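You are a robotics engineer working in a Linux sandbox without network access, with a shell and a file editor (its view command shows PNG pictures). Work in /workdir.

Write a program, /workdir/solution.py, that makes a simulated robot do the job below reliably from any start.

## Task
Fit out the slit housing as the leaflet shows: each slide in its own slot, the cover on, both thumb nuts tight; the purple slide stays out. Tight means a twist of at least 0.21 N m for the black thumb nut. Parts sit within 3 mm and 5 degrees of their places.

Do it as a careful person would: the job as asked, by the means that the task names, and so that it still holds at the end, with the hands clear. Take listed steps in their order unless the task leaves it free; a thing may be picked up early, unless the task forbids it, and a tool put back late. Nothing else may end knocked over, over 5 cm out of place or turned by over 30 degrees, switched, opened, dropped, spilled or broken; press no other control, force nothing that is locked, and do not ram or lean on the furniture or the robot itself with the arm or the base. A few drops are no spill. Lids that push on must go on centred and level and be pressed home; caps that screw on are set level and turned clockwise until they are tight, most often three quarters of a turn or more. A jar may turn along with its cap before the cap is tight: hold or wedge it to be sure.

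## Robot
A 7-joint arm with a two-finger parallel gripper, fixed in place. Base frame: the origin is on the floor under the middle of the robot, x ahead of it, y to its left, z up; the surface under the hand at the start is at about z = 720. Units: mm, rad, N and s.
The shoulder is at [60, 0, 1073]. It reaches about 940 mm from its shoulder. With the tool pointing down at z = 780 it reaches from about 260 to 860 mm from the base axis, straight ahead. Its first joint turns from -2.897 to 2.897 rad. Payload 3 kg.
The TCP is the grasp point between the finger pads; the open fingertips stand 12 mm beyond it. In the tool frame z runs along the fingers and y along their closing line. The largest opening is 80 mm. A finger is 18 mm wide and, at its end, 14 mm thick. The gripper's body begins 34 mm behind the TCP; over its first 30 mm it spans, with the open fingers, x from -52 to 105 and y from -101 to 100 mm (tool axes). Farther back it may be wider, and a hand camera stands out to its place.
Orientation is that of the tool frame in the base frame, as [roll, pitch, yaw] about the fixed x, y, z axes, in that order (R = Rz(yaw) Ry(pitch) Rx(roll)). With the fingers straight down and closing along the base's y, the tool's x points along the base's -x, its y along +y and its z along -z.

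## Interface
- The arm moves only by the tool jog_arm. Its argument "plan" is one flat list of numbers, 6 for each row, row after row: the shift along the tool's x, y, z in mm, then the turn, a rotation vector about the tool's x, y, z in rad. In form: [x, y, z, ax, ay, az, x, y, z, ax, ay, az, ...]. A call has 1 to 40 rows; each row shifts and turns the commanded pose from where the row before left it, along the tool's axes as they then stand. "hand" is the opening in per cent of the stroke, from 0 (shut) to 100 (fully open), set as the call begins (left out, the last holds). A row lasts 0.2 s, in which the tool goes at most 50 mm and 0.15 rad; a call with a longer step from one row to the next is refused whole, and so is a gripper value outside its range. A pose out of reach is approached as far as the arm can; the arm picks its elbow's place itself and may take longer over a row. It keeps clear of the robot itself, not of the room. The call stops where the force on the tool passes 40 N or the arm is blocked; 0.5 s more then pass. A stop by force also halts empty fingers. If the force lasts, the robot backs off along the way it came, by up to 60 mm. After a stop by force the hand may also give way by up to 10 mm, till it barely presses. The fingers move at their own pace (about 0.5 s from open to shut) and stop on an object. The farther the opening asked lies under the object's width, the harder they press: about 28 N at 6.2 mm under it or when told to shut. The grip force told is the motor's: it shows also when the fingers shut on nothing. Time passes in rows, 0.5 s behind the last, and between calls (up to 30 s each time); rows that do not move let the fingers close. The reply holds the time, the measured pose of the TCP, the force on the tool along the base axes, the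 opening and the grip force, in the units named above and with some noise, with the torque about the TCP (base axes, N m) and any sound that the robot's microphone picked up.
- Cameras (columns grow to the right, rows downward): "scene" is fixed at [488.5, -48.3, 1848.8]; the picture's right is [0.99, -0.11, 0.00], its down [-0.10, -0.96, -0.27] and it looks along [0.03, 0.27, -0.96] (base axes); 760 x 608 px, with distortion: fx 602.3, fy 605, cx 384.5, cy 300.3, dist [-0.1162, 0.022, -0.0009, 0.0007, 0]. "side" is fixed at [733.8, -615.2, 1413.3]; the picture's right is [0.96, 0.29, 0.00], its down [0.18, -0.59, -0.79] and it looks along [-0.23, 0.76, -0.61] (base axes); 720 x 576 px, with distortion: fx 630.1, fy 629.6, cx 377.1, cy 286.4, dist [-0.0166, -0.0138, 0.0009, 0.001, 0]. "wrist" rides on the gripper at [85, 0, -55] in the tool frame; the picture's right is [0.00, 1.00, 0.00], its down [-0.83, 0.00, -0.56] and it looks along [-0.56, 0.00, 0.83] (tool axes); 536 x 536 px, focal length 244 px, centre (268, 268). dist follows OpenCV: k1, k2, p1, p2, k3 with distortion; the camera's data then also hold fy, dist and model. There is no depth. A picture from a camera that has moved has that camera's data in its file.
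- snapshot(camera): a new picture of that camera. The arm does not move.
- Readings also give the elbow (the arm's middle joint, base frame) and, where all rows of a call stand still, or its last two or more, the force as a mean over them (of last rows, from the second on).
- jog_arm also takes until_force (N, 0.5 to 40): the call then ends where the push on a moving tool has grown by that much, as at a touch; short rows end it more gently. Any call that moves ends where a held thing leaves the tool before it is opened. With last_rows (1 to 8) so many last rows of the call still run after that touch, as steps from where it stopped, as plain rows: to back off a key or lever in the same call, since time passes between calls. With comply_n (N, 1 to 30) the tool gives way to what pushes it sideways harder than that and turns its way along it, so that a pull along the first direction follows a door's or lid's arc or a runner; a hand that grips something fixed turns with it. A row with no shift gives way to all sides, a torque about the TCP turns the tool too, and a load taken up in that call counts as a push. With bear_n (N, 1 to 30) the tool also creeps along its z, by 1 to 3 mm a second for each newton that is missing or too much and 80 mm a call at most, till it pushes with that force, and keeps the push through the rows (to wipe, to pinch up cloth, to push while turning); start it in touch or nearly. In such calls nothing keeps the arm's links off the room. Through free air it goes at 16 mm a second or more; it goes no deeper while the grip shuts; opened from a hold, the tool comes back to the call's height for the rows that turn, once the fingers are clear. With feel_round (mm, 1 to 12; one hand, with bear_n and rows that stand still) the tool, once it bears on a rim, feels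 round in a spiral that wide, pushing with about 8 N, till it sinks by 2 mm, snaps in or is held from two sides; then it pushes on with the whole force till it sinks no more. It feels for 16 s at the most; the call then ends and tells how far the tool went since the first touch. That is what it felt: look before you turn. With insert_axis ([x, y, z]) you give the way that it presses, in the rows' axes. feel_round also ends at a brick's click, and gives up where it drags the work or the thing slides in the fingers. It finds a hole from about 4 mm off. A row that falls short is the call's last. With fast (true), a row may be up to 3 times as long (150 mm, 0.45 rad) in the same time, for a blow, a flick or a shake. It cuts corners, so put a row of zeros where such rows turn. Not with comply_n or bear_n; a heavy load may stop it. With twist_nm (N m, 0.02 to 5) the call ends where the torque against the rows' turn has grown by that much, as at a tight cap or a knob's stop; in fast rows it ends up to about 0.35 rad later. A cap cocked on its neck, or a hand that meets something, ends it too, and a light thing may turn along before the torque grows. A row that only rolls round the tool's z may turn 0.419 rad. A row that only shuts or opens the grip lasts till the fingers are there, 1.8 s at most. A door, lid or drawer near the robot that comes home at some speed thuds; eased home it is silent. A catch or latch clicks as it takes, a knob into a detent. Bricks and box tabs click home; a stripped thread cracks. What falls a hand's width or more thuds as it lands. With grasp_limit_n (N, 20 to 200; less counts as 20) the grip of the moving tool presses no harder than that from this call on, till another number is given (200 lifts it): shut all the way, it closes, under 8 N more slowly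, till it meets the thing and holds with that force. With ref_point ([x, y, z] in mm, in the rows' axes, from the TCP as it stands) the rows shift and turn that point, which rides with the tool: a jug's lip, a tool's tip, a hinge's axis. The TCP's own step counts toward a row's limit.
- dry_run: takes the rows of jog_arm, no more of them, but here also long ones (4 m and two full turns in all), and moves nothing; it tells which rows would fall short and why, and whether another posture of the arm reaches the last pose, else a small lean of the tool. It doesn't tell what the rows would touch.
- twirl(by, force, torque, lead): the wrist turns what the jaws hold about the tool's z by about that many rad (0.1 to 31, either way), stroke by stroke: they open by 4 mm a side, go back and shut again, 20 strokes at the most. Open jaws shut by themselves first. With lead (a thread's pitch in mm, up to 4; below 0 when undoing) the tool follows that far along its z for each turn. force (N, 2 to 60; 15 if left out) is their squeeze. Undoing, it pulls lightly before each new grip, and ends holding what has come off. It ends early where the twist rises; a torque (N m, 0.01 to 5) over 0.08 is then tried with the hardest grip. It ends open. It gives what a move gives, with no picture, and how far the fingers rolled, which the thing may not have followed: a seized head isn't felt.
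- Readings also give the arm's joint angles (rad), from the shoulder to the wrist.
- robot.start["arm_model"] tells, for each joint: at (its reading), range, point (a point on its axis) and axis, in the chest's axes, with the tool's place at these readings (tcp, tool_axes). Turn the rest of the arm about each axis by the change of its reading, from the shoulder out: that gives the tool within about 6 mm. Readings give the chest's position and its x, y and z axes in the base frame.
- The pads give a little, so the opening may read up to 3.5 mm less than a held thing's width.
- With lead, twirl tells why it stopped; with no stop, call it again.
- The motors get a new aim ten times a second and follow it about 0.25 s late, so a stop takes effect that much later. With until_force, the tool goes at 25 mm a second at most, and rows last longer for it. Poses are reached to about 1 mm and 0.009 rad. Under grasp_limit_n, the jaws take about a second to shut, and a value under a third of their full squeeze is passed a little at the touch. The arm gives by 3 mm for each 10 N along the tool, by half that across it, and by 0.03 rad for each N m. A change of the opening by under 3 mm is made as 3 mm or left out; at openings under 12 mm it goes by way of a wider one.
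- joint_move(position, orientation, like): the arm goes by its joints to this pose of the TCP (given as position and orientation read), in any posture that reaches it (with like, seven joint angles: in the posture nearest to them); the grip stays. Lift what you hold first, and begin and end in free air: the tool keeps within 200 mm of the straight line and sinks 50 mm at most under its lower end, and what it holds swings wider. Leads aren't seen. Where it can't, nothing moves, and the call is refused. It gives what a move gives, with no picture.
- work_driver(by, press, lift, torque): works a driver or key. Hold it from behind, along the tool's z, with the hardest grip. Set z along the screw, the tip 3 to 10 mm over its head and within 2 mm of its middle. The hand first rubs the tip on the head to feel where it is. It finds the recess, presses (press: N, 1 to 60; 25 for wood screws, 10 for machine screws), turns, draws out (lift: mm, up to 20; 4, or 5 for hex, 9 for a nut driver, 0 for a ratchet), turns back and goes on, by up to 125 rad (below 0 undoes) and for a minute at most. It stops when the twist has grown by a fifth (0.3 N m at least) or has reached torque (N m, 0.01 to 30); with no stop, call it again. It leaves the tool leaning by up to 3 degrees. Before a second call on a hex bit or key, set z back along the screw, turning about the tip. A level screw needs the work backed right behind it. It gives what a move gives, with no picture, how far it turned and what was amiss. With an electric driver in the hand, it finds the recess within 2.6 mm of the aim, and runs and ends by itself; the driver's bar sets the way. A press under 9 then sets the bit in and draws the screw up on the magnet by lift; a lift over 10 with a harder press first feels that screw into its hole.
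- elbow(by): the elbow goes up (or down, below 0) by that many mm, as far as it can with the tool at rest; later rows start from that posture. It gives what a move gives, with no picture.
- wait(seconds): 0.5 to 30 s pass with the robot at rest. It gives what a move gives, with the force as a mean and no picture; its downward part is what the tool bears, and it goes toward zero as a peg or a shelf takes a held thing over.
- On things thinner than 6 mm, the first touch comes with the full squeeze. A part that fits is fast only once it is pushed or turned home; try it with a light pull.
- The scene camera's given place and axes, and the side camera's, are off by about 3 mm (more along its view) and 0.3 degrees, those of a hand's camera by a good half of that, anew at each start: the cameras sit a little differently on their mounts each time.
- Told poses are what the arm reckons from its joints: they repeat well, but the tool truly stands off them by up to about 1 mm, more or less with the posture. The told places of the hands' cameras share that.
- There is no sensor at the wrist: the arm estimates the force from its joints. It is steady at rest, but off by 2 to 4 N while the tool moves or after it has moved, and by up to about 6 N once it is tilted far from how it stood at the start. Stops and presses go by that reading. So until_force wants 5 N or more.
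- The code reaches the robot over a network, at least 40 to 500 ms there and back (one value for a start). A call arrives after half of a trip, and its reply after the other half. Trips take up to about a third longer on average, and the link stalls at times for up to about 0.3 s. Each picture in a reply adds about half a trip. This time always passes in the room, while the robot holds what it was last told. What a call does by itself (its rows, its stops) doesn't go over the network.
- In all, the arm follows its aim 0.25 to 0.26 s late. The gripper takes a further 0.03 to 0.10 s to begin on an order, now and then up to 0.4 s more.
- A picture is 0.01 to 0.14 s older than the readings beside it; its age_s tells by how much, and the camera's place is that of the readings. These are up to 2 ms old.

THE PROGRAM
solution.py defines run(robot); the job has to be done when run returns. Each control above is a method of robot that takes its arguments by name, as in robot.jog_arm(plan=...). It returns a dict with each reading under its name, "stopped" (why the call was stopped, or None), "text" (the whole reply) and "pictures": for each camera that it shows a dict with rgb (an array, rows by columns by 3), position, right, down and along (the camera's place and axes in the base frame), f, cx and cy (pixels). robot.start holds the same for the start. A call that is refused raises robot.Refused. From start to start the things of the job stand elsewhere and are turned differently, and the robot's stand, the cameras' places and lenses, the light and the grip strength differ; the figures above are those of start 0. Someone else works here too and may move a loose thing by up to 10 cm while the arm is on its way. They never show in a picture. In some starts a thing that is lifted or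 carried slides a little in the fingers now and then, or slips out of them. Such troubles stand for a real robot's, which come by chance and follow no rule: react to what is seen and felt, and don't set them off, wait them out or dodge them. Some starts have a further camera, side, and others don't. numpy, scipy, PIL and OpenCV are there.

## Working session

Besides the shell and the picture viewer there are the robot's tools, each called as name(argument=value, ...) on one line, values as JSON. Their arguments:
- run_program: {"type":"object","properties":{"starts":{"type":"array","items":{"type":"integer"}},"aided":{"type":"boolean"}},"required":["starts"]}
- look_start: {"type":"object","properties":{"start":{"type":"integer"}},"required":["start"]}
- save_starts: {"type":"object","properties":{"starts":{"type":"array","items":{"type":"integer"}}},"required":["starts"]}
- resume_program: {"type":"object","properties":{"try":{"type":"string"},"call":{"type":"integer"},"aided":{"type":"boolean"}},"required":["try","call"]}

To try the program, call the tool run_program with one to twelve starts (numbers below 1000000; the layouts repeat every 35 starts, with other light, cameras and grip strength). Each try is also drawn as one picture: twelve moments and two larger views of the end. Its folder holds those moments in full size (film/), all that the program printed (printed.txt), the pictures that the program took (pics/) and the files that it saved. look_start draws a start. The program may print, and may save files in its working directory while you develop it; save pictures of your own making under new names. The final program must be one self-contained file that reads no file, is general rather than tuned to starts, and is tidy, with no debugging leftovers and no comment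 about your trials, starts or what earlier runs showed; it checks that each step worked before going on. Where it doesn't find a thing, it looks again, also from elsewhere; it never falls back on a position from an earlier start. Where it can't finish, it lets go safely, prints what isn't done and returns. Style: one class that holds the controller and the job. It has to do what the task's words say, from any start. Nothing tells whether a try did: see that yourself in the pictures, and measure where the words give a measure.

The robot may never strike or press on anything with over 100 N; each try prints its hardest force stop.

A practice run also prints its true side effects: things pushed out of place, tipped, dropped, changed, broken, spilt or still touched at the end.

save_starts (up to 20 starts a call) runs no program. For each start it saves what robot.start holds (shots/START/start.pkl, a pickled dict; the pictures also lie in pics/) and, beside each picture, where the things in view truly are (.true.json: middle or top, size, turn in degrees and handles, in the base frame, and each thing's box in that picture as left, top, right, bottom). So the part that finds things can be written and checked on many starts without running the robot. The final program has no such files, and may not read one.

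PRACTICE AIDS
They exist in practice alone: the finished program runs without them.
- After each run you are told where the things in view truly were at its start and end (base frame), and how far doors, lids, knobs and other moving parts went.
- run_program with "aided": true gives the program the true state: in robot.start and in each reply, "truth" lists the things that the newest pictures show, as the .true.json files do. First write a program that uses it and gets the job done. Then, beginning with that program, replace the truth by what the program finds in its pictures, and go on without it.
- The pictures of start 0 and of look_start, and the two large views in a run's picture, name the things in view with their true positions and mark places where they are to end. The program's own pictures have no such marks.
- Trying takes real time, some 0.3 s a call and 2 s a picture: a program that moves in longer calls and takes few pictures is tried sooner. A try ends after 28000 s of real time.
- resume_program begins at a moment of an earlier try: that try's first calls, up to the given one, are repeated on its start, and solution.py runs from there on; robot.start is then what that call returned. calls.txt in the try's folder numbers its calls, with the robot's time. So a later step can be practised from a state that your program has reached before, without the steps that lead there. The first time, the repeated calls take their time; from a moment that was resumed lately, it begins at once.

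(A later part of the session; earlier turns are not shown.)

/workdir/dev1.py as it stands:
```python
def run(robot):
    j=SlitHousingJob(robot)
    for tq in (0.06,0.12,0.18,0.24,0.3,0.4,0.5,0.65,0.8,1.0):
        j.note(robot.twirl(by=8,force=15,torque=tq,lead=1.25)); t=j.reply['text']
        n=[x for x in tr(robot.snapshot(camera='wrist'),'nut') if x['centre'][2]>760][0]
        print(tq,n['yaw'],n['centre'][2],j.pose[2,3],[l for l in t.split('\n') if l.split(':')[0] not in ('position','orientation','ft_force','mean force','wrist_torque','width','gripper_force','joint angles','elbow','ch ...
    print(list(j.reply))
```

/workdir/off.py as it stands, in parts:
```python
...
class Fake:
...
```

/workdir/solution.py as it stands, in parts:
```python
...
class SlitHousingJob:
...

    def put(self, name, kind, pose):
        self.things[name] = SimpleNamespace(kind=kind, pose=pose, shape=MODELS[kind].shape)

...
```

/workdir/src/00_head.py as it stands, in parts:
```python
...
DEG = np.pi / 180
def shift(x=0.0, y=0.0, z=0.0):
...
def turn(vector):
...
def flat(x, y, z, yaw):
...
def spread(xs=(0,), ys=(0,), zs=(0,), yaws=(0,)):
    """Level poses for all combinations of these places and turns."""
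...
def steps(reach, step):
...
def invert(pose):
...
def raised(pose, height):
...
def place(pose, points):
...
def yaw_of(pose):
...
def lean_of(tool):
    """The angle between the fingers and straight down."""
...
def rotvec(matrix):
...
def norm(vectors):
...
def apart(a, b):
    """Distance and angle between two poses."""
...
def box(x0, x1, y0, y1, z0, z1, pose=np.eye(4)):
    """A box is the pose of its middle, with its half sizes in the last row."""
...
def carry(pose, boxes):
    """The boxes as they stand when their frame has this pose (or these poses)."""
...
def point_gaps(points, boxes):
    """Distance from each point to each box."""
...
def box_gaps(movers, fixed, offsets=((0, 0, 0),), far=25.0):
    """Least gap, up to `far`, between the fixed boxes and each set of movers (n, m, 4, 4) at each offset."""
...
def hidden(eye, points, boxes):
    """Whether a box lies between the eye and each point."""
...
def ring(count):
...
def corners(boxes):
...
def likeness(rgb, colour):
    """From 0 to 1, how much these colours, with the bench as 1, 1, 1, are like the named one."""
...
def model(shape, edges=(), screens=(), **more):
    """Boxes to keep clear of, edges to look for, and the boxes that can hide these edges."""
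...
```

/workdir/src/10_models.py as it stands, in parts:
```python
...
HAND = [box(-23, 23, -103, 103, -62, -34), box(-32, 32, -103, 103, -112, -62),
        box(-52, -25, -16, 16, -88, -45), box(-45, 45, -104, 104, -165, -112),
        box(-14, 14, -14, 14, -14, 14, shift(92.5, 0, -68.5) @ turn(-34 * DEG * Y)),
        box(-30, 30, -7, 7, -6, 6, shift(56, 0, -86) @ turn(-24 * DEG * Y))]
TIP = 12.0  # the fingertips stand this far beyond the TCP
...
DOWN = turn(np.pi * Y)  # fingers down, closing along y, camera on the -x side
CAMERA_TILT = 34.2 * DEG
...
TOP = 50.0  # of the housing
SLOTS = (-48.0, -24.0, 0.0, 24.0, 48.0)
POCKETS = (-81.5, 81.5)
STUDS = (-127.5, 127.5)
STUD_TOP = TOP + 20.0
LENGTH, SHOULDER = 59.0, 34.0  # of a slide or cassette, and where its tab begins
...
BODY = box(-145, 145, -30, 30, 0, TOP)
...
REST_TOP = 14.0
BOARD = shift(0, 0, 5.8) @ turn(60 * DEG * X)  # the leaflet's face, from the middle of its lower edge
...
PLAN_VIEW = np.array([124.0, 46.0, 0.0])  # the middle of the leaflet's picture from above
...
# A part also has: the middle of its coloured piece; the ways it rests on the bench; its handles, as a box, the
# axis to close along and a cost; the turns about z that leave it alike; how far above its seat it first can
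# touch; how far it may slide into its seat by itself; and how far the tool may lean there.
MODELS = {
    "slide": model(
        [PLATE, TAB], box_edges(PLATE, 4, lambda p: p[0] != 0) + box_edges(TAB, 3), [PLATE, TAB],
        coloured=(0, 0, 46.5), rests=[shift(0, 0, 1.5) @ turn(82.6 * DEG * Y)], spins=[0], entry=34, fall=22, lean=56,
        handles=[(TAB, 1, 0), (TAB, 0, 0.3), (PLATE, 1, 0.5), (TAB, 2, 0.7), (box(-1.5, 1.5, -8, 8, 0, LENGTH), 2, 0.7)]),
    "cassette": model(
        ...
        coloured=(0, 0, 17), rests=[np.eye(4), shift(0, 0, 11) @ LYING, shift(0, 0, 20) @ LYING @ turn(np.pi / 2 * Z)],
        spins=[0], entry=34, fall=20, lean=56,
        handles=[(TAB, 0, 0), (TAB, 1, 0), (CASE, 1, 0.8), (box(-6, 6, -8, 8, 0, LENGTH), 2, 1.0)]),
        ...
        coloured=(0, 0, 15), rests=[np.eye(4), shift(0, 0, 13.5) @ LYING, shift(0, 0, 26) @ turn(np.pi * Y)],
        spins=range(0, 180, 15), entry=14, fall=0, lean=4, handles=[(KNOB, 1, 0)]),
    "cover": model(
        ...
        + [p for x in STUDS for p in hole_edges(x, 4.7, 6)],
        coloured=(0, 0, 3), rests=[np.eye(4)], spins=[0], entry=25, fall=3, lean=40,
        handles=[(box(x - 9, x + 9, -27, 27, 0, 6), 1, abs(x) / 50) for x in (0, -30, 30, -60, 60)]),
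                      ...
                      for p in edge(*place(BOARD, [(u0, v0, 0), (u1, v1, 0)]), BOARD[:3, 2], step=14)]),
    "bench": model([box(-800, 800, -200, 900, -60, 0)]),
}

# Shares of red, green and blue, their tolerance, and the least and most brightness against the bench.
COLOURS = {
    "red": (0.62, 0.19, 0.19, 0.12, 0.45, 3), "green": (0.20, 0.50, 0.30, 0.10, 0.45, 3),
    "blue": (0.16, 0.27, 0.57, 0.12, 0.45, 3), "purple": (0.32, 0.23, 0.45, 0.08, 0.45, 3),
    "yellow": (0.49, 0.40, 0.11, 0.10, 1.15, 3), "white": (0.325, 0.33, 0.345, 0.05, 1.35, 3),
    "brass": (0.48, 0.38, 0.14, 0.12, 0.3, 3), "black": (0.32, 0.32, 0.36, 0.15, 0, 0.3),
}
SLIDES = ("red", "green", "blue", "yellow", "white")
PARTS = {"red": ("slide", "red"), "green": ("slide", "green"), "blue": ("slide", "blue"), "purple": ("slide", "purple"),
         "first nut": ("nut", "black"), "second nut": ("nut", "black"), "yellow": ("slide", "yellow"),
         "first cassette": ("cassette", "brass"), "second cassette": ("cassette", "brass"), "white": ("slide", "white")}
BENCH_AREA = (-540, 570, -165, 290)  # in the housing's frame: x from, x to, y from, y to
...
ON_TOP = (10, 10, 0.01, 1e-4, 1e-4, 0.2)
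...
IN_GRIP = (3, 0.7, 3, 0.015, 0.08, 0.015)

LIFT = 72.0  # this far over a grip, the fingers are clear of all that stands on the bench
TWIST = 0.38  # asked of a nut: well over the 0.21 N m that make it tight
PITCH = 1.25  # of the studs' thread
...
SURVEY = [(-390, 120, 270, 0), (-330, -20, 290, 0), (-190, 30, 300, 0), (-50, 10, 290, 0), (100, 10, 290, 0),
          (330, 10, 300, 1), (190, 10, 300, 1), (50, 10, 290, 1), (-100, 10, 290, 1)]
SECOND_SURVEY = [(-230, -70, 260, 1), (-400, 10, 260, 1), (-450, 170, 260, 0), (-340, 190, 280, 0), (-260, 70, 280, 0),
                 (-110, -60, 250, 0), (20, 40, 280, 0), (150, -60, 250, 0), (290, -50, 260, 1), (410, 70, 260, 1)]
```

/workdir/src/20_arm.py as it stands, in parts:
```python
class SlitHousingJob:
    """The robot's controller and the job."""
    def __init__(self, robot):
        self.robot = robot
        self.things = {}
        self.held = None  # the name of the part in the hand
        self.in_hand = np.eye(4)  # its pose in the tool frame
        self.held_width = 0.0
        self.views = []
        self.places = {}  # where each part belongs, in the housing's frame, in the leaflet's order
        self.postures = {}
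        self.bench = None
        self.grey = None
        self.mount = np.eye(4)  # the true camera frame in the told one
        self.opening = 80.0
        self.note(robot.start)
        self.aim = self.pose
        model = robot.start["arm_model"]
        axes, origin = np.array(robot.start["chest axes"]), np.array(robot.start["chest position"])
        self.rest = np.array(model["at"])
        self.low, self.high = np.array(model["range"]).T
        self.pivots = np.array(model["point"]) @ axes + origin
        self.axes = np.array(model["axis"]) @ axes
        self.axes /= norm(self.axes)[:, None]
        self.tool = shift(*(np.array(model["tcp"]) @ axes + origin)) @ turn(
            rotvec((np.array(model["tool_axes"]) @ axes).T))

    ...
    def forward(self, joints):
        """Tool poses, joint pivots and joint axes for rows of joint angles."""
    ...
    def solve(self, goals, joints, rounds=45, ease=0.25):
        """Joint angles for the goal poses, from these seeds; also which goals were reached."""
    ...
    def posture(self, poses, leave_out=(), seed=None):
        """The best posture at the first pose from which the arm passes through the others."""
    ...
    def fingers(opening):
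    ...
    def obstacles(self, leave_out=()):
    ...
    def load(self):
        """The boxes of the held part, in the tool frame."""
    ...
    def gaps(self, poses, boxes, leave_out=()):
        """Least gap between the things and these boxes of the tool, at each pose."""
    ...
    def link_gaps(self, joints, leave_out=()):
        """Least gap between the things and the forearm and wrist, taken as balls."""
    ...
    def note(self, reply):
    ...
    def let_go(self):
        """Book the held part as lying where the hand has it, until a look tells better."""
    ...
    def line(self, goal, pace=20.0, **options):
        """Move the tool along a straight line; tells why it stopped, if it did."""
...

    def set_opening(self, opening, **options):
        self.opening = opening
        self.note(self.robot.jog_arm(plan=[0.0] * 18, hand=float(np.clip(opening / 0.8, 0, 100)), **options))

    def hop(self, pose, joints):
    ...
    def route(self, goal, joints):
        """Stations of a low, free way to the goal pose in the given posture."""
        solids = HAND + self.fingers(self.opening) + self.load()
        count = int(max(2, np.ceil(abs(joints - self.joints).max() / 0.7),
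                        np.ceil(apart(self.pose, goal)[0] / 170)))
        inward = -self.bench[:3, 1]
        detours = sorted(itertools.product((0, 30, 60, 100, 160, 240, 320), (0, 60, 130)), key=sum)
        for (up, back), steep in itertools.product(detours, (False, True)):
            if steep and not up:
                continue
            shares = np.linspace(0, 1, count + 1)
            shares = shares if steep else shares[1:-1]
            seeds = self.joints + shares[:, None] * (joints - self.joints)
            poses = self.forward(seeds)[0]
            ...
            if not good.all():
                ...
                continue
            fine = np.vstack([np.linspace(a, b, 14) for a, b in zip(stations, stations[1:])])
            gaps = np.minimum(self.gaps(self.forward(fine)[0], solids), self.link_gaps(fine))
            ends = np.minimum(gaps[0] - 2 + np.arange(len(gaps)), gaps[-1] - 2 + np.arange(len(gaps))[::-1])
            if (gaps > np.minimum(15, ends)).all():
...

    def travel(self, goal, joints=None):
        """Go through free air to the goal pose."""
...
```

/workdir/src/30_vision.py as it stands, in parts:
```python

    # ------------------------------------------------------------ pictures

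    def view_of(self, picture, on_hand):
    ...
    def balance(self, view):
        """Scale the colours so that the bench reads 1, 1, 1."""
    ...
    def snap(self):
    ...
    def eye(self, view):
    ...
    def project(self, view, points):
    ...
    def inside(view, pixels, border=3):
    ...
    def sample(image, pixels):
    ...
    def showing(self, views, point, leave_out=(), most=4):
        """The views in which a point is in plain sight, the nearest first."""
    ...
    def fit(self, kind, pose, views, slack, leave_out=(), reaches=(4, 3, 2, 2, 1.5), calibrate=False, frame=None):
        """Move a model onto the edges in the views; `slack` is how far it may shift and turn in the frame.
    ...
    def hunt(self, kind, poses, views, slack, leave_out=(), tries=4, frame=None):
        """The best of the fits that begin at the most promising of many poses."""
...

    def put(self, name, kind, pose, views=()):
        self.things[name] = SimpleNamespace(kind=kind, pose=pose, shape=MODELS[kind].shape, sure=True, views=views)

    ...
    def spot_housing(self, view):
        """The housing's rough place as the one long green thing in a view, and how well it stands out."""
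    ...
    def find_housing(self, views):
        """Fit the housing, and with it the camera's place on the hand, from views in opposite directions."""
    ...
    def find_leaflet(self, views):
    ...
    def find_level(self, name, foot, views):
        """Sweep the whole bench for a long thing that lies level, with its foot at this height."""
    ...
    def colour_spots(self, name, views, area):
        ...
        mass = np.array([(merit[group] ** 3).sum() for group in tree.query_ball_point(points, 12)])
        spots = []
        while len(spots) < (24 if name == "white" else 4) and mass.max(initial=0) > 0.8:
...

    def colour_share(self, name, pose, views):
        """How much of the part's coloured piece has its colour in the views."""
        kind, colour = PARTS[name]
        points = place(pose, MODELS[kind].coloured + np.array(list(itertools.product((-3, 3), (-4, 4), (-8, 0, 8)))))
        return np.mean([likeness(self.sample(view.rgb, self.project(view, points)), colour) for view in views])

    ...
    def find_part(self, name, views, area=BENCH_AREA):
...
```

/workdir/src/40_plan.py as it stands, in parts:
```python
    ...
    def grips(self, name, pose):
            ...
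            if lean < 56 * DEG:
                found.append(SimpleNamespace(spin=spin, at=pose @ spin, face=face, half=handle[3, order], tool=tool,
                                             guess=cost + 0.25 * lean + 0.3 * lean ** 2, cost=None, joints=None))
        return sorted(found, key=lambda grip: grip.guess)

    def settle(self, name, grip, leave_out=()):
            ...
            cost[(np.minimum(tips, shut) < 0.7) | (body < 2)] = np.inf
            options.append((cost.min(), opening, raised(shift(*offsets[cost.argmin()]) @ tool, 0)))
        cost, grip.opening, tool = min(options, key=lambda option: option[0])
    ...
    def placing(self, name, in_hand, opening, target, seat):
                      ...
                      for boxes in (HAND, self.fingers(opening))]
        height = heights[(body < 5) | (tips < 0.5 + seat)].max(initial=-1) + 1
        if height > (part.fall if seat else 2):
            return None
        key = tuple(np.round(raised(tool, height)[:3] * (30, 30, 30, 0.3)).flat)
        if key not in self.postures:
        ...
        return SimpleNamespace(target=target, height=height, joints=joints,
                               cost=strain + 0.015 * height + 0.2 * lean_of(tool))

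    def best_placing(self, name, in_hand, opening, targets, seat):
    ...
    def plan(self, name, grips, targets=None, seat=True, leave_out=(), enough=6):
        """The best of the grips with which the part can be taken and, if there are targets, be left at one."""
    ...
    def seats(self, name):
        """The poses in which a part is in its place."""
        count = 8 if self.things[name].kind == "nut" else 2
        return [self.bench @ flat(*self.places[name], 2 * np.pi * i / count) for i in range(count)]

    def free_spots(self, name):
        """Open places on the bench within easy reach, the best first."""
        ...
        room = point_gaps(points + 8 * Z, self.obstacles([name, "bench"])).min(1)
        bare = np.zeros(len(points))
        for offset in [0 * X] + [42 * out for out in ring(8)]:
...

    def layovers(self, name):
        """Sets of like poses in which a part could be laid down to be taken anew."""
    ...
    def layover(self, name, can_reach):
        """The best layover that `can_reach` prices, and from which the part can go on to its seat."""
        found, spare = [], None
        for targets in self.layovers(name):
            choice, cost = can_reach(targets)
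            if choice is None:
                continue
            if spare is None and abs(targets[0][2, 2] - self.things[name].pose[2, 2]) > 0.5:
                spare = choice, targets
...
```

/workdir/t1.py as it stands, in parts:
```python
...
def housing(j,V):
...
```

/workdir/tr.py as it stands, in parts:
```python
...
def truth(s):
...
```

View /workdir/v/a.png

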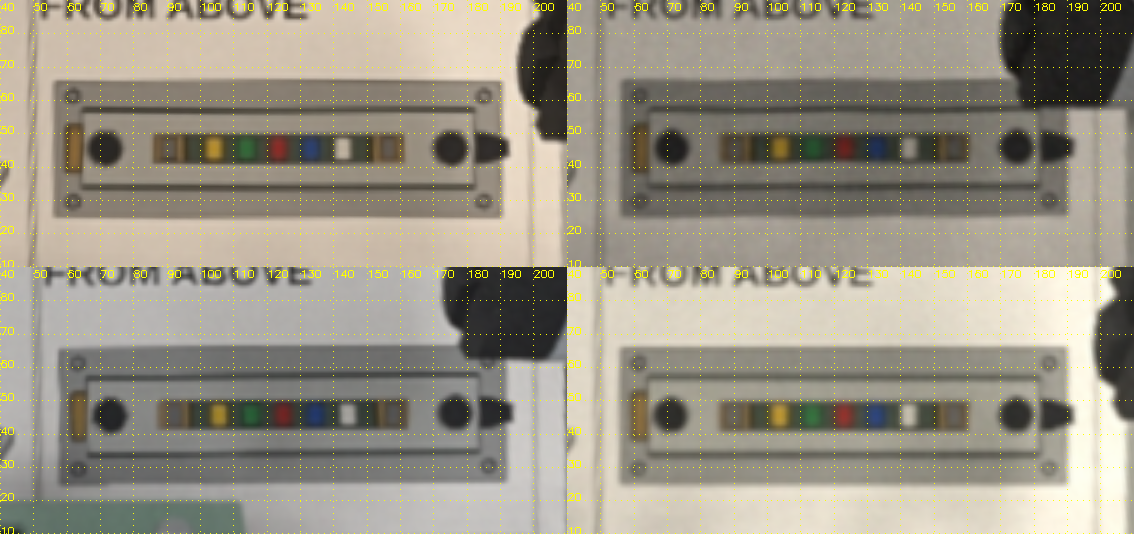

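View /workdir/v/b.png

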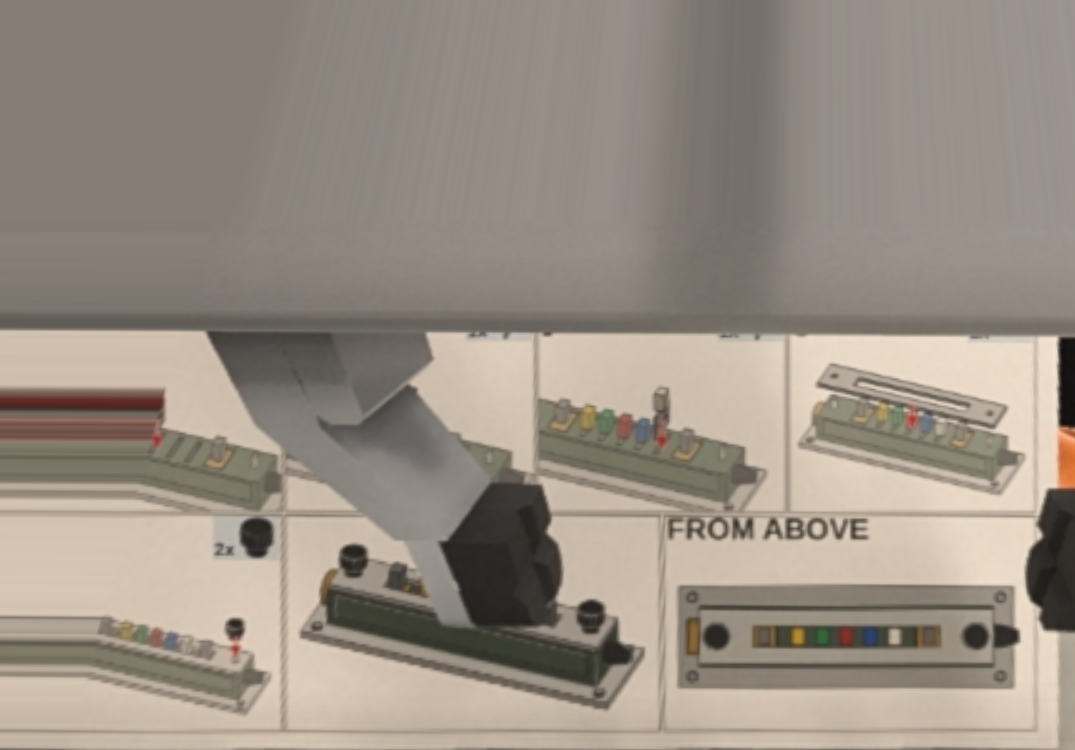

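```bash
cd /workdir && python3 - <<'E'
import re
def sub(f,a,b,n=1):
    s=open(f).read(); assert s.count(a)>=1,(f,a); open(f,'w').write(s.replace(a,b) if n==0 else s.replace(a,b,n))
f='src/10_models.py'
sub(f,"""# axis to close along and a cost; the turns about z that leave it alike; how far above its seat it first can
# touch; how far it may slide into its seat by itself; and how far the tool may lean there.""",
"""# axis to close along and a cost; the turns about z that leave it alike; the heights over its seat at which it
# first can touch, at which it is surely caught and from which it may slide home; and how far the tool may lean there.""")
sub(f,"entry=34, fall=22, lean=56","entry=34, caught=28, fall=22, lean=56")
sub(f,"spins=[0], entry=34, fall=20, lean=56","spins=[0], entry=34, caught=28, fall=20, lean=56")
sub(f,"entry=14, fall=0, lean=4","entry=14, caught=11, fall=0, lean=4")
sub(f,"entry=25, fall=3, lean=40","entry=25, caught=12, fall=5, lean=40")
sub(f,"""    "bench": model([box(-800, 800, -200, 900, -60, 0)]),
""","""    "bench": model([box(-800, 800, -200, 900, -60, 0)]),
    "unknown": model([box(-700, 700, -170, 900, -40, 80), box(-260, 290, 0, 320, -100, 0, shift(0, 45, -6) @ BOARD)]),
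""")
sub(f,"LIFT = 72.0","CLUTTER = box(-800, 800, -200, 900, 0, 45)  # the hand stays over this on its ways, whatever is known to lie there\nLIFT = 72.0")
f='src/20_arm.py'
sub(f,"        self.opening = 80.0\n","        self.release = 80.0  # the opening that frees it\n        self.done = []\n        self.last_seen = {}\n        self.failed_grips = []\n")
sub(f,"        self.opening = opening\n","")
sub(f,"self.fingers(self.opening) + self.load()","self.fingers(self.width) + self.load()")
sub(f,"(0, 60, 130)), key=sum)","(0, 60, 130)),\n                         key=lambda way: way[0] + way[1] * (4 if self.held else 1))")
sub(f,"""            gaps = np.minimum(self.gaps(self.forward(fine)[0], solids), self.link_gaps(fine))
""","""            gaps = np.minimum(box_gaps(carry(self.forward(fine)[0], solids), fixed)[:, 0], self.link_gaps(fine))
""")
sub(f,"        count = int(max(2,","        fixed = np.concatenate([self.obstacles(), carry(self.bench, [CLUTTER])])\n        count = int(max(2,")
sub(f,"""    def set_opening(""",'''    def feel(self, goal, pace=2.0, force=7.0):
        """Move gently toward the goal until something is met; tells how much of the way is left."""
        return apart(self.pose, goal)[0] if self.line(goal, pace, until_force=force) else 0.0

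    def trim(self, goal, pace=5.0):
        """Move gently to the goal and take out what the arm falls short of it; tells whether the way was free."""
        aim = goal
        for _ in range(4):
            if self.feel(aim, pace, 9.0):
                return False
            distance, angle = apart(self.pose, goal)
            if distance < 0.35 and angle < 0.004:
                break
            aim = goal @ invert(self.pose) @ self.aim
        return True

    def rise(self):
        """Come straight up until the hand and its load are over what stands on the bench."""
        lowest = place(self.pose, corners(self.fingers(self.width) + self.load()))[:, 2].min() - self.bench[2, 3]
        over_housing = point_gaps(self.pose[:3, 3], carry(self.bench, [BODY]))[0] < 60
        height = min(LIFT, LIFT + 20 * over_housing - lowest)
        if height > 8 and self.feel(raised(self.aim, height), 6.0, 18.0) > 15:
            raise RuntimeError("the hand was caught on its way up")

    def set_opening(''')
f='src/40_plan.py'
sub(f,"""                found.append(SimpleNamespace(spin=spin, at=pose @ spin, face=face, half=handle[3, order], tool=tool,
                                             guess=cost + 0.25 * lean + 0.3 * lean ** 2, cost=None, joints=None))""",
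"""                failures = sum(np.less(apart(pose @ spin @ tool, other), (30, 0.4)).all() for other in self.failed_grips)
                found.append(SimpleNamespace(spin=spin, at=pose @ spin, face=face, half=handle[3, order], tool=tool,
                                             guess=cost + 0.25 * lean + 0.3 * lean ** 2 + 0.4 * failures, cost=None))""")
sub(f,"raised(shift(*offsets[cost.argmin()]) @ tool, 0)","shift(*offsets[cost.argmin()]) @ tool")
sub(f,"""        height = heights[(body < 5) | (tips < 0.5 + seat)].max(initial=-1) + 1
        if height > (part.fall if seat else 2):
            return None
""","""        for margin in (5, 2.5, 0):
            height = heights[(body < margin) | (tips < 0.5 + seat)].max(initial=-1) + 1
            if height <= (part.fall if seat else 2):
                break
        else:
            return None
""")
sub(f,"cost=strain + 0.015 * height + 0.2 * lean_of(tool))","cost=strain + 0.015 * height + 0.2 * lean_of(tool) + 0.2 * (5 - margin))")
s=open(f).read()
a=s.index("        bare = np.zeros(len(points))"); b=s.index("        spots = []")
s=s[:a]+'''        inner, outer = [points[:, None] + radius * np.array(ring(8)) for radius in (36, 80)]
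        known = point_gaps(outer, self.obstacles(["bench"])).min(-1) < 15
        reach = norm(points[:, :2] - self.pivots[0, :2])
        cost = (abs(reach - 540) / 150 + 60 / np.clip(room, 1, 120) + norm(points - self.things[name].pose[:3, 3]) / 600
                + 0.7 * (~self.bare(outer) & ~known).sum(1) + 100 * ((room < 48) | ~self.bare(inner).all(1)))
'''+s[b:]
s=s.replace('''    def free_spots(''','''    def bare(self, points):
        """Whether the survey saw plain bench at these points."""
        seen = np.zeros(points.shape[:-1], bool)
        for view in self.views:
            pixels = self.project(view, points)
            colour = self.sample(view.rgb, pixels)
            seen |= (self.inside(view, pixels) & (abs(colour - 1).max(-1) < 0.17) & (np.ptp(colour, axis=-1) < 0.08)
                     & ~hidden(self.eye(view)[:3, 3], points.reshape(-1, 3), view.hand).reshape(seen.shape))
        return seen

    def free_spots(''')
s=s.replace("""        for targets in self.layovers(name):
            choice, cost = can_reach(targets)
            if choice is None:
                continue
""","""        choices = ((*can_reach(targets), targets) for targets in self.layovers(name))
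        for choice, cost, targets in itertools.islice((item for item in choices if item[0] is not None), 40):
""")
open(f,'w').write(s)
E
cat > src/50_look.py <<'E'

    # ------------------------------------------------------------ looking round

    def look_from(self, stations, tilt=CAMERA_TILT):
        """Pictures from these places of the camera over the bench, or from as near to them as the arm gets."""
        views = []
        for x, y, height, half_turns in stations:
            pose = self.bench @ flat(x, y, height, half_turns * np.pi) @ turn(tilt * Y) @ DOWN @ shift(-85, 0, 55)
            inward = (self.pivots[0] - pose[:3, 3]) * (1, 1, 0)
            for back in range(0, 250, 35):
                goal = shift(*back * inward / norm(inward)) @ pose
                if self.gaps([goal], HAND + self.fingers(80))[0] < 12:
                    continue
                joints = self.posture([goal])[0]
                if joints is not None and self.route(goal, joints):
                    self.travel(goal, joints)
                    if self.width < 75:
                        self.set_opening(80)
                    views.append(self.snap())
                    break
        return views

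    def sight_housing(self):
        """Tell from a fixed camera roughly where the housing is; the arm is swung aside if it hides it."""
        for swing in (0, 0.6, -1.2):
            if swing:
                self.hop(raised(turn(swing * Z) @ self.pose, 40), self.joints + swing * np.eye(7)[0])
            for camera in [name for name in self.robot.start["pictures"] if name != "wrist"]:
                picture = self.robot.snapshot(camera=camera)["pictures"][camera]
                pose, score = self.spot_housing(self.view_of(picture, False))
                if score > 0.3:
                    return pose
        raise RuntimeError("the housing was not found")

    def survey(self):
        """Find the housing and the things round it."""
        self.things, self.bench, self.views = {}, None, []
        self.bench = self.sight_housing()
        for stations in (SURVEY, SECOND_SURVEY):
            self.things = {}
            self.put("unknown", "unknown", self.bench)
            self.views += self.look_from(stations)
            pose, score = self.find_housing(self.views)
            if score < 0.3:
                continue
            self.bench = pose
            self.put("bench", "bench", pose)
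            self.put("housing", "housing", pose @ turn(np.pi * Z * (self.tube_end(self.views) > 0)))
            (leaflet, printed), (block, wooden) = self.find_leaflet(self.views), self.find_level("block", 0, self.views)
            if min(printed, wooden) > 0.22:
                break
        else:
            raise RuntimeError("the housing, its leaflet and the slide block were not all found")
        self.put("leaflet", "leaflet", leaflet)
        self.put("block", "block", block)
        del self.things["unknown"]
        for view in self.views:
            self.balance(view)
        self.update(self.views)
        if any(name not in self.things for name in ("cover", *PARTS)):
            self.views += self.look_from(SECOND_SURVEY)
            self.update(self.views)

    def tube_end(self, views):
        """Whether the brass tube is at the housing's -x or +x end."""
        def brass(side):
            points = place(self.bench, [(side * x, y, 44) for x in (149, 152, 155) for y in (-6, 0, 6)])
            near = self.showing(views, points[4] + 8 * Z, ["housing"])
            return sum(likeness(self.sample(view.rgb, self.project(view, points)), "brass").sum() for view in near)
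        return max((-1, 1), key=brass)

    def read_leaflet(self):
        """Take the parts' places from the leaflet's picture from above, and their order from its steps."""
        for x, y, z in ((120, -117, 135), (140, -135, 150), (100, -150, 175)):
            self.travel(self.things["leaflet"].pose @ flat(x, y, z, np.pi / 2) @ turn(-0.2 * Y) @ DOWN)
            order = self.printed_order(self.snap())
            if order:
                break
        else:
            raise RuntimeError("the leaflet could not be read")
        self.places = {"first cassette": (POCKETS[0], 0, 16), "second cassette": (POCKETS[1], 0, 16),
                       **{name: (x, 0, 16) for name, x in zip(order, SLOTS)}, "cover": (0, 0, TOP),
                       "first nut": (STUDS[0], 0, TOP + 6), "second nut": (STUDS[1], 0, TOP + 6)}

    def printed_order(self, view):
        """The slides' colours from the tube's end on, as printed between the two nuts; None if they are not plain."""
        board = self.fit("leaflet", self.things["leaflet"].pose, [view], ON_TOP, ["leaflet"])[0] @ BOARD

        def ink(spots, radius):
            dots = spots[..., None, :] + radius * np.array([0 * X, *ring(8)])
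            return self.sample(view.image, self.project(view, place(board, dots))).mean(-2)

        window = spread(steps(6, 0.5), steps(6, 0.5))[:, :3, 3]
        left, right = [spots[ink(spots, 3.5).sum(1).argmin()] for spots in (PLAN_VIEW + window + x * X for x in (-52, 52))]
        middle, scale = (left + right) / 2, (right - left) / (STUDS[1] - STUDS[0])
        grey = ink(middle + np.outer((-102, 102), scale), 2).mean(0)
        ends = ink(middle + np.outer((-152, 152), scale), 1) / grey
        tabs = ink(middle + np.outer(SLOTS, scale), 1) / grey
        shares = tabs / tabs.sum(1, keepdims=True)
        order = [min(SLIDES, key=lambda name: norm(share - COLOURS[name][:3])) for share in shares]
        warmth = ends[:, 0] - ends[:, 2]
        if set(order) != set(SLIDES) or np.ptp(warmth) < 0.12:
            return None
        return order if warmth[0] > warmth[1] else order[::-1]

    def find_cover(self, views):
        """The cover lies on its rest, unless it was moved or dropped."""
        fits = []
        for foot in (REST_TOP, 0, 30, TOP, STUD_TOP):
            fits.append(self.find_level("cover", foot, views))
            if fits[-1][1] > 0.45:
                return fits[-1]
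        loose = [self.fit("cover", pose, views, (8, 8, 15, 0.2, 0.2, 0.1), ["cover"], (8, 6, 4, 3, 2, 2, 1.5))
                 for pose, _ in fits]
        return max(fits + [(pose, score - 0.05) for pose, score in loose], key=lambda fit: fit[1])

    def middle(self, name):
        thing = self.things[name]
        return place(thing.pose, MODELS[thing.kind].coloured)

    def still_there(self, name, views):
        """Whether the views, so far as they show its place, agree with a part's known pose."""
        thing = self.things[name]
        near = self.showing(views, self.middle(name) + 4 * Z, [name], 5)
        if len(near) < 2:
            return True
        pose, score = self.fit(thing.kind, thing.pose, near, ON_TOP, [name])
        return score > 0.4 and apart(pose, thing.pose)[0] < 3 and self.colour_share(name, pose, near) > 0.3

    def update(self, views, area=BENCH_AREA):
        """Check the loose parts against new views, and find those that are not where they were."""
        loose = [name for name in ("cover", *PARTS) if name not in self.done]
        for name in loose:
            if name in self.things and not (self.things[name].sure and self.still_there(name, views)):
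                self.last_seen[name] = self.middle(name)
                del self.things[name]
        for name in [name for name in loose if name not in self.things]:
            pose, score = self.find_cover(views) if name == "cover" else self.find_part(name, views, area)
            if score > 0.33:
                self.put(name, PARTS[name][0] if name in PARTS else name, pose)
                self.things[name].sure = score > 0.46 or area != BENCH_AREA
                if name == "cover" and abs(pose[2, 3] - self.bench[2, 3] - REST_TOP) < 2:
                    self.put("rest", "rest", raised(pose, -REST_TOP))

    def known(self, name):
        return name in self.things and self.things[name].sure

    def look_round(self, spot):
        """Look at a place from three sides, and bring the parts there up to date."""
        x, y, _ = place(invert(self.bench), spot)
        views = self.look_from([(x + 45, y, 235, 1), (x, y - 70, 235, 0.5), (x - 45, y, 235, 0)])
        self.update(views, (x - 140, x + 140, y - 140, y + 140))

    def seek(self, name):
        """Make sure of where a part is: look where it was last, then over the whole bench."""
        views = []
        for stations in ((), SURVEY, SECOND_SURVEY):
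            if stations:
                views += self.look_from(stations)
                self.update(views)
            if name in self.things and not self.known(name):
                self.look_round(self.middle(name))
            elif not stations and name not in self.things and name in self.last_seen:
                self.look_round(self.last_seen[name])
            if self.known(name):
                return
        raise RuntimeError(f"the {name} was not found")
E
cat > src/60_hand.py <<'E'

    # ------------------------------------------------------------ taking and leaving parts

    def confirm(self, name):
        """Look at a part from over its grip; tells how far it lies from where it was thought to."""
        thing, view = self.things[name], self.snap()
        part, centre = MODELS[thing.kind], shift(*self.middle(name))
        round_part = part.outline and abs(thing.pose[2, 2]) > 0.9
        yaws = [0] if round_part else steps(3, 0.5) * DEG if name == "cover" else steps(12, 3) * DEG
        poses = centre @ spread(steps(10, 2), steps(10, 2), yaws=yaws) @ invert(centre) @ thing.pose
        pose, score = self.fit(thing.kind, thing.pose, [view], ON_TOP, [name])
        other, better = self.hunt(thing.kind, poses, [view], ON_TOP, [name])
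        if better > score + 0.08:
            pose, score = other, better
        if score < 0.3 or self.colour_share(name, pose, [view]) < 0.15:
            thing.sure = False
            raise RuntimeError(f"the {name} is not where it was")
        if round_part:
            pose[:3, :3] = thing.pose[:3, :3]
        before, thing.pose = thing.pose, pose
        return norm(place(pose, corners(part.shape)) - place(before, corners(part.shape))).max()

    def pick(self, name, grip):
        """Take a part and lift it; False if it lies so differently that the grip must be planned anew."""
        if self.width > grip.opening + 3:
            self.set_opening(grip.opening)
        self.travel(raised(grip.at @ grip.tool, LIFT), grip.joints)
        if abs(self.width - grip.opening) > 1:
            self.set_opening(grip.opening)
        if self.confirm(name) > 3:
            return False
        thing = self.things[name]
        tool = thing.pose @ grip.spin @ grip.tool
        thing.sure = False
        self.failed_grips.append(tool)
        self.line(raised(tool, LIFT))
        if not self.trim(raised(tool, 12)) or self.feel(raised(self.aim, -12), 1.5) > 3:
            raise RuntimeError(f"the hand met something on its way down to the {name}")
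        if self.reply["stopped"]:
            self.line(raised(self.aim, 1.2))
        off = invert(self.pose) @ tool
        self.set_opening(0, grasp_limit_n=GRIP_FORCE)
        if not -3.5 < self.width - 2 * grip.half[1] < 2.5:
            self.set_opening(grip.opening)
            raise RuntimeError(f"the fingers missed the {name}")
        self.held, self.held_width, self.release = name, self.width, grip.opening
        self.in_hand = shift(off[0, 3], 0, off[2, 3]) @ turn(rotvec(off)[1] * Y) @ invert(grip.tool)
        if self.feel(raised(self.aim, LIFT), 5.0, 15.0) > 20:
            self.feel(tool)
            self.let_go()
            self.set_opening(grip.opening)
            raise RuntimeError(f"the {name} does not come free")
        self.check_grip(self.snap())
        self.failed_grips.pop()
        return True

    def check_grip(self, view):
        """Measure how the held part lies in the fingers."""
        kind, pose = self.things[self.held].kind, view.tool @ self.in_hand
        slips = np.array([shift(x, 0, z) @ turn(a * DEG * Y)
                          for x, z, a in itertools.product(steps(10, 2), steps(10, 2), steps(32, 4))])
        pose, score = self.fit(kind, pose, [view], IN_GRIP, frame=view.tool)
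        other, better = self.hunt(kind, view.tool @ slips @ self.in_hand, [view], IN_GRIP, frame=view.tool)
        if better > score + 0.1:
            pose, score = other, better
        if score > 0.25:
            self.in_hand = invert(view.tool) @ pose

    def lay_down(self, targets=None):
        """Leave the held part on a free place, at one of the targets if they still will do."""
        name = self.held

        def can_reach(poses):
            found = self.best_placing(name, self.in_hand, self.release, poses, False)
            return found, found.cost if found else np.inf

        placing = (targets and can_reach(targets)[0]) or (self.layover(name, can_reach) or [None])[0] or self.any_place()
        self.travel(raised(placing.target @ invert(self.in_hand), LIFT), placing.joints)
        self.check_grip(self.snap())
        self.feel(raised(self.aim, 10 - LIFT), 5.0)
        if not self.reply["stopped"]:
            self.feel(raised(self.aim, -12), 1.0, 6.0)
        self.let_go()
        self.set_opening(self.release)
        thing = self.things[name]
        thing.sure = apart(thing.pose, placing.target)[0] < 6 and apart(thing.pose, placing.target)[1] < 0.25
        if thing.sure:
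            thing.pose = placing.target
        self.rise()

    def any_place(self):
        """A way to bring the held part down to the bench just as it hangs."""
        solids = self.fingers(self.release) + self.load() + HAND
        for spot, yaw in itertools.product(self.free_spots(self.held), range(0, 360, 45)):
            tool = flat(*spot, yaw * DEG) @ shift(*-self.pose[:3, 3]) @ self.pose
            tool = raised(tool, spot[2] + 1 - place(tool, corners(solids))[:, 2].min())
            if self.gaps([raised(tool, height) for height in (0, 25, 50, LIFT)], solids, ["bench"]).min() > 5:
                joints = self.posture([raised(tool, LIFT), tool], ["bench"])[0]
                if joints is not None:
                    return SimpleNamespace(target=tool @ self.in_hand, joints=joints)
        raise RuntimeError(f"there is no free place for the {self.held}")

    # ------------------------------------------------------------ fitting parts

    def housing_error(self, views):
        """The shift by which the housing stands off its known pose, as the arm reckons in this posture."""
        known, screens = self.things["housing"].pose, carry(self.pose, self.load())
        for view in views:
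            view.hand = np.concatenate([view.hand, carry(view.tool @ invert(self.pose), screens)])
        pose, score = self.fit("housing", known, views, (1, 1, 0.7, 1e-4, 1e-4, 0.003), ["housing"], (3, 2, 2, 1.5))
        return pose @ invert(known) if score > 0.25 and apart(pose, known)[0] < 3.5 else np.eye(4)

    def insert(self, name, placing):
        """Lower the held part into its seat until it is caught there."""
        part, target = MODELS[self.things[name].kind], placing.target
        above = raised(target @ invert(self.in_hand), LIFT)
        aside = shift(*-70 * self.bench[:3, 1] * (name == "cover")) @ above  # the cover would hide the housing
        self.travel(aside, self.solve(aside, [placing.joints], 14, 0.1)[0][0])
        view = self.snap()
        self.check_grip(view)
        error = self.housing_error([view])
        for nudge in NUDGES:
            placing = self.placing(name, self.in_hand, self.release, target, True)
            if placing is None:
                raise RuntimeError(f"the {name} has shifted too far in the fingers")
            tool = error @ shift(*self.bench[:3, :2] @ nudge) @ target @ invert(self.in_hand)
            self.line(raised(tool, max(part.entry + 6, (self.pose - tool)[2, 3])), 8.0, until_force=12)
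            self.trim(raised(tool, part.entry + 4))
            self.feel(raised(self.aim, placing.height - 1.5 * (placing.height == 0) - (self.pose - tool)[2, 3]), 1.2, 6.0)
            self.check_grip(self.snap())
            if self.caught(name, error @ target):
                return
            self.feel(raised(self.aim, part.entry + 14 - (self.pose - tool)[2, 3]), 5.0, 18.0)
            self.check_grip(self.snap())
        self.rise()
        raise RuntimeError(f"the {name} does not go in")

    def caught(self, name, target):
        """Whether the held part is far enough into its seat to be let go."""
        part, pose = MODELS[self.things[name].kind], invert(target) @ self.pose @ self.in_hand
        feet = place(pose, [(x, 0, 0) for x in (STUDS if name == "cover" else [0])])
        return feet[:, 2].max() < part.caught and norm(pose[:2, 3]) < 5 and pose[2, 2] > np.cos(12 * DEG)

    def tighten(self, name):
        """Run a nut down its stud and prove its twist."""
        seat = self.seats(name)[0][2, 3] + (self.pose[2, 3] - self.things[name].pose[2, 3])
        for _ in range(7):
            turns = max(0, self.pose[2, 3] - seat) / PITCH + 1
            self.note(self.robot.twirl(by=float(min(31, 2 * np.pi * turns)), force=15, torque=TWIST, lead=PITCH))
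            self.aim = self.pose
            if (self.reply["stopped"] or self.pose[2, 3] < seat - 0.5) and self.resists():
                return
        raise RuntimeError(f"the {name} does not come tight")

    def resists(self):
        """Whether the nut between the open fingers takes a twist well over the one asked for."""
        room = (self.high - self.joints)[6], (self.joints - self.low)[6]
        self.line(self.aim @ turn(-0.5 * Z * (min(room) < 0.7 and self.axes[6] @ self.tool[:3, 2] * (room[1] - room[0]) > 0)))
        self.line(self.aim @ turn(0.08 * Z), 2.0)
        self.set_opening(0, grasp_limit_n=GRIP_FORCE)
        gripped, free = self.width > 20, self.reply["wrist_torque"][2]
        self.line(self.aim @ turn(0.3 * Z), 1.0, twist_nm=TWIST)
        stopped, twist = self.reply["stopped"], self.reply["wrist_torque"][2] - free
        self.set_opening(36)
        return gripped and (bool(stopped) or twist > 0.28)

    def height_over_seat(self, name):
        """Look at a part's seat from the front; how far over it the part stands, or None if it is not there."""
        kind, seat = self.things[name].kind, self.seats(name)[0]
        x = place(invert(self.bench), seat[:3, 3])[0]
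        views = self.look_from([(x + side * (75 if name == "cover" else 30), -115, 200, 0.5) for side in (-1, 1)], 0)
        seat = self.housing_error(views) @ seat
        tilts = steps(9, 1.5) * DEG if name == "cover" else [0]
        poses = np.array([raised(seat @ turn(tilt * Y), height) for height in range(0, 28, 2) for tilt in tilts])
        slack = (0.5, 0.5, 5, 1e-3, 0.05, 1e-3)
        pose, score = self.fit(kind, seat, views, slack, [name], frame=seat @ shift(0, 0, 30))
        other, better = self.hunt(kind, poses, views, slack, [name], frame=seat @ shift(0, 0, 30))
        if better > score + 0.08:
            pose, score = other, better
        if score < 0.25 or (kind == "slide" and self.colour_share(name, pose, views) < 0.3):
            return None
        self.things[name].pose = pose
        return place(invert(seat) @ pose, [(x, 0, 0) for x in (STUDS if name == "cover" else [0])])[:, 2].max()

    def press(self, name):
        """Push a part that has stuck in its seat home with the shut fingers."""
        self.set_opening(0)
        pose = self.things[name].pose
        tops = [(x, 0, 6) for x in (-108, 108)] if name == "cover" else [(0, 0, LENGTH)]
        for top in sorted(place(pose, tops), key=lambda point: -point[2]):
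            tool = flat(*top + TIP * Z, yaw_of(self.bench) + np.pi / 2) @ DOWN
            self.travel(raised(tool, 30))
            self.feel(raised(tool, -30), 1.5, 18.0)
            self.feel(raised(tool, 30), 6.0, 18.0)

    def sits(self, name):
        """Check that a part is home, and help it there if it has stuck."""
        for _ in range(3):
            height = self.height_over_seat(name)
            if height is None or height < 2.2 or self.things[name].kind == "nut":
                break
            self.press(name)
        if height is not None and height < 2.2:
            self.put(name, self.things[name].kind, self.seats(name)[0])
            return True
        self.things[name].sure = False
        return False
E
cat > src/70_job.py <<'E'

    # ------------------------------------------------------------ the job

    def take(self, name, straight=True, depth=2):
        """Pick a part up for its seat, else for a layover, else pick up what is in its way.

        Gives the layover's poses, if one is planned.
        """
        for _ in range(3):
            self.seek(name)
            grips, targets = self.grips(name, self.things[name].pose), None
            if self.plan(name, grips, enough=1)[0] is None:
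                return self.take(self.blocker(name, depth), False, depth - 1)
            grip = self.plan(name, grips, self.seats(name))[0] if straight else None
            if grip is None:
                grip, targets = (self.layover(name, lambda poses: self.plan(name, grips, poses, False, enough=2))
                                 or (self.plan(name, grips)[0], None))
            if self.pick(name, grip):
                return targets
        self.things[name].sure = False
        raise RuntimeError(f"the pictures do not agree on where the {name} is")

    def blocker(self, name, depth):
        """A loose part that has to go before this one can be taken."""
        near = sorted((other for other in self.places if other in self.things and other not in (name, *self.done)),
                      key=lambda other: norm(self.middle(other) - self.middle(name)))[:3]
        for group in [[other] for other in near] + [near] if depth else []:
            if self.plan(name, self.grips(name, self.things[name].pose), leave_out=group, enough=1)[0]:
                return group[0]
        self.things[name].sure = False
        raise RuntimeError(f"there is no room to take the {name}")

    def shut_in(self):
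        """The parts that can be taken now, but no longer once those before them are in the housing."""
        def free(name):
            return self.plan(name, self.grips(name, self.things[name].pose), enough=1)[0] is not None

        poses = {name: self.things[name].pose for name in self.places if name in self.things}
        later = []
        for name in poses:
            later += [] if free(name) else [name]
            self.things[name].pose = self.seats(name)[0]
        for name, pose in poses.items():
            self.things[name].pose = pose
        return [name for name in later if free(name)]

    def set_aside(self, name):
        targets = None if self.held else self.take(name, False)
        moved = self.held
        self.lay_down(targets)
        return moved == name

    def install(self, name):
        """Bring a part a step nearer to its seat; True once it is home."""
        targets = None
        if not self.held:
            self.seek(name)
            if norm(self.middle(name) - place(self.seats(name)[0], MODELS[self.things[name].kind].coloured)) < 5:
                return self.sits(name)
            targets = self.take(name)
        placing = self.held == name and self.best_placing(name, self.in_hand, self.release, self.seats(name), True)
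        if not placing:
            self.lay_down(targets)
            return False
        self.insert(name, placing)
        self.let_go()
        if self.things[name].kind == "nut":
            self.tighten(name)
        else:
            self.set_opening(self.release)
        self.rise()
        return self.sits(name)

    def persist(self, step, *arguments, tries=10):
        """Repeat a step through its setbacks until it tells that it is done."""
        for _ in range(tries):
            try:
                if self.things:
                    self.rise()
                if step(*arguments):
                    return True
            except (RuntimeError, self.robot.Refused) as setback:
                print(f"Setback: {setback}.")
                self.aim = self.pose
        return False

    def prepare(self):
        self.survey()
        self.read_leaflet()
        return True

    def withdraw(self):
        """Leave what is held, and take the hand away from the work."""
        if self.held:
            self.lay_down()
        return bool(self.look_from([(0, -120, 330, 0.5)], 0))

    def work(self):
        if not self.persist(self.prepare, tries=3):
            print("Nothing is done: the bench could not be made out.")
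            return
        for name in self.shut_in():
            self.persist(self.set_aside, name, tries=3)
        for name in self.places:
            if not self.persist(self.install, name):
                break
            self.done.append(name)
        self.persist(self.withdraw, tries=3)
        left = [name for name in self.places if name not in self.done]
        print("Not done: " + ", ".join(left) + "." if left else "The slit housing is fitted out.")


def run(robot):
    SlitHousingJob(robot).work()
E
python3 - <<'E'
def sub(f,a,b,n=1):
    s=open(f).read(); assert s.count(a)>=1,(f,a); open(f,'w').write(s.replace(a,b) if n==0 else s.replace(a,b,n))
f='/workdir/src/10_models.py'
sub(f,"TWIST = 0.38","GRIP_FORCE = 32.0\nNUDGES = np.array([(0, 0), (0, 0), (1.5, 0), (-1.5, 0), (0, 1.5), (0, -1.5), (3, 0), (-3, 0)])  # for a part that meets a rim\nTWIST = 0.38")
f='/workdir/src/40_plan.py'
sub(f,"[self.bench @ flat(*self.places[name]","[self.things[\"housing\"].pose @ flat(*self.places[name]")
f='/workdir/src/30_vision.py'
sub(f,"def put(self, name, kind, pose, views=()):","def put(self, name, kind, pose):")
sub(f,", sure=True, views=views)",", sure=True)")
sub(f,'''        kind, colour = PARTS[name]
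        points = place(pose, MODELS''','''        if name not in PARTS:
            return 1.0
        kind, colour = PARTS[name]
        points = place(pose, MODELS''')
E
cat build.sh; sh build.sh; cat > t6.py <<'E'
from off import *
import time
out=[]
for n in range(35):
    j=SlitHousingJob(Fake(n)); T=truth(n); o=[]
    for cam in j.robot.start['pictures']:
        if cam=='wrist': continue
        P,sc=j.spot_housing(j.view_of(j.robot.start['pictures'][cam],False)); o.append((cam[:2],round(sc,2),P))
    b=[t for t in T if t['name']=='slide block'][0]
    print(n,[(c,s,place(invert(P),b['centre'])[:2].round().tolist()) for c,s,P in o],end='; ' if n%2==0 else '\n')
print()
for r in range(12):
    j,V,T=known(r); v=[v for v in V if v.tag=='leaflet'][0]; print(r,j.tube_end(V),j.printed_order(v))
E
export OMP_NUM_THREADS=1 OPENBLAS_NUM_THREADS=1; time python3 t6.py
```

```text
cat src/*.py > core.py
0 [('sc', 0.78, [-305.0, -9.0]), ('si', 0.63, [-334.0, -8.0])]; Traceback (most recent call last):
  File "/workdir/t6.py", line 9, in <module>
    b=[t for t in T if t['name']=='slide block'][0]
      ~~~~~~~~~~~~~~~~~~~~~~~~~~~~~~~~~~~~~~~~~~^^^
IndexError: list index out of range

real	0m5.407s
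user	0m4.992s
sys	0m0.186s
```

```bash
cd /workdir && export OMP_NUM_THREADS=1 OPENBLAS_NUM_THREADS=1; sed -i "s/b=\[t for t in T if t\['name'\]=='slide block'\]\[0\]/b=([t for t in T if t['name']=='slide block']+[t for t in T if 'purple' in t['name']]+T)[0]/" t6.py; time python3 t6.py
```

```text
0 [('sc', 0.78, [-305.0, -9.0]), ('si', 0.63, [-334.0, -8.0])]; 1 [('sc', 0.8, [31.0, 60.0]), ('si', 0.77, [46.0, 70.0])]
2 [('sc', 0.61, [-308.0, -4.0]), ('si', 0.67, [-289.0, 9.0])]; 3 [('sc', 0.8, [-300.0, 4.0]), ('si', 0.69, [-313.0, 6.0])]
4 [('sc', 0.72, [131.0, -59.0]), ('si', 0.75, [125.0, -65.0])]; 5 [('sc', 0.8, [0.0, -92.0]), ('si', 0.7, [12.0, -92.0])]
6 [('sc', 0.82, [-307.0, -4.0]), ('si', 0.73, [-315.0, 4.0])]; 7 [('sc', 0.81, [-298.0, 18.0]), ('si', 0.65, [-316.0, 11.0])]
8 [('sc', 0.82, [173.0, -84.0]), ('si', 0.81, [188.0, -76.0])]; 9 [('sc', 0.81, [-299.0, 10.0]), ('si', 0.57, [-264.0, 47.0])]
10 [('sc', 0.81, [-313.0, 15.0]), ('si', 0.51, [429.0, -533.0])]; 11 [('sc', 0.74, [-305.0, -4.0]), ('si', 0.72, [-299.0, 2.0])]
12 [('sc', 0.64, [-316.0, 4.0]), ('si', 0.72, [-322.0, -7.0])]; 13 [('sc', 0.81, [142.0, -89.0]), ('si', 0.67, [172.0, -77.0])]
14 [('sc', 0.79, [-307.0, -10.0]), ('si', 0.63, [-323.0, 4.0])]; 15 [('sc', 0.8, [160.0, -69.0]), ('si', 0.71, [167.0, -63.0])]
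16 [('sc', 0.82, [123.0, -138.0]), ('si', 0.72, [157.0, -131.0])]; 17 [('sc', 0.81, [75.0, -98.0]), ('si', 0.77, [86.0, -91.0])]
18 [('sc', 0.56, [-312.0, -8.0]), ('si', 0.73, [-283.0, 11.0])]; 19 [('sc', 0.79, [-304.0, 9.0]), ('si', 0.63, [-323.0, -5.0])]
20 [('sc', 0.8, [-301.0, -14.0]), ('si', 0.52, [-316.0, -2.0])]; 21 [('sc', 0.83, [-303.0, 6.0]), ('si', 0.66, [-320.0, -5.0])]
22 [('sc', 0.81, [-299.0, -6.0]), ('si', 0.6, [-276.0, 34.0])]; 23 [('sc', 0.74, [-307.0, -1.0]), ('si', 0.69, [-313.0, 5.0])]
24 [('sc', 0.81, [-305.0, 3.0]), ('si', 0.72, [-311.0, -1.0])]; 25 [('sc', 0.83, [26.0, -73.0]), ('si', 0.69, [399.0, -317.0])]
26 [('sc', 0.8, [-306.0, 2.0]), ('si', 0.8, [-287.0, 8.0])]; 27 [('sc', 0.73, [84.0, -69.0]), ('si', 0.8, [80.0, -60.0])]
28 [('sc', 0.8, [181.0, -56.0]), ('si', 0.58, [181.0, -47.0])]; 29 [('sc', 0.78, [-298.0, 5.0]), ('si', 0.66, [-315.0, 3.0])]
30 [('sc', 0.78, [-301.0, -2.0]), ('si', 0.71, [-305.0, 7.0])]; 31 [('sc', 0.8, [-306.0, 8.0]), ('si', 0.7, [-319.0, -8.0])]
32 [('sc', 0.78, [5.0, 58.0]), ('si', 0.66, [27.0, 70.0])]; 33 [('sc', 0.88, [-293.0, -1.0]), ('si', 0.68, [-314.0, -1.0])]
34 [('sc', 0.79, [-308.0, 3.0]), ('si', 0.75, [-308.0, 3.0])]; 
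0 -1 ['yellow', 'green', 'red', 'blue', 'white']
1 -1 ['yellow', 'green', 'red', 'blue', 'white']
2 -1 ['yellow', 'green', 'red', 'blue', 'white']
3 -1 ['yellow', 'green', 'red', 'blue', 'white']
4 -1 ['yellow', 'green', 'red', 'blue', 'white']
5 -1 ['yellow', 'green', 'red', 'blue', 'white']
6 -1 ['yellow', 'green', 'red', 'blue', 'white']
7 -1 ['yellow', 'green', 'red', 'blue', 'white']
8 -1 ['yellow', 'green', 'red', 'blue', 'white']
9 -1 ['yellow', 'green', 'red', 'blue', 'white']
10 -1 ['yellow', 'green', 'red', 'blue', 'white']
11 -1 ['yellow', 'green', 'red', 'blue', 'white']
real	1m36.394s
user	1m32.694s
sys	0m1.314s
```

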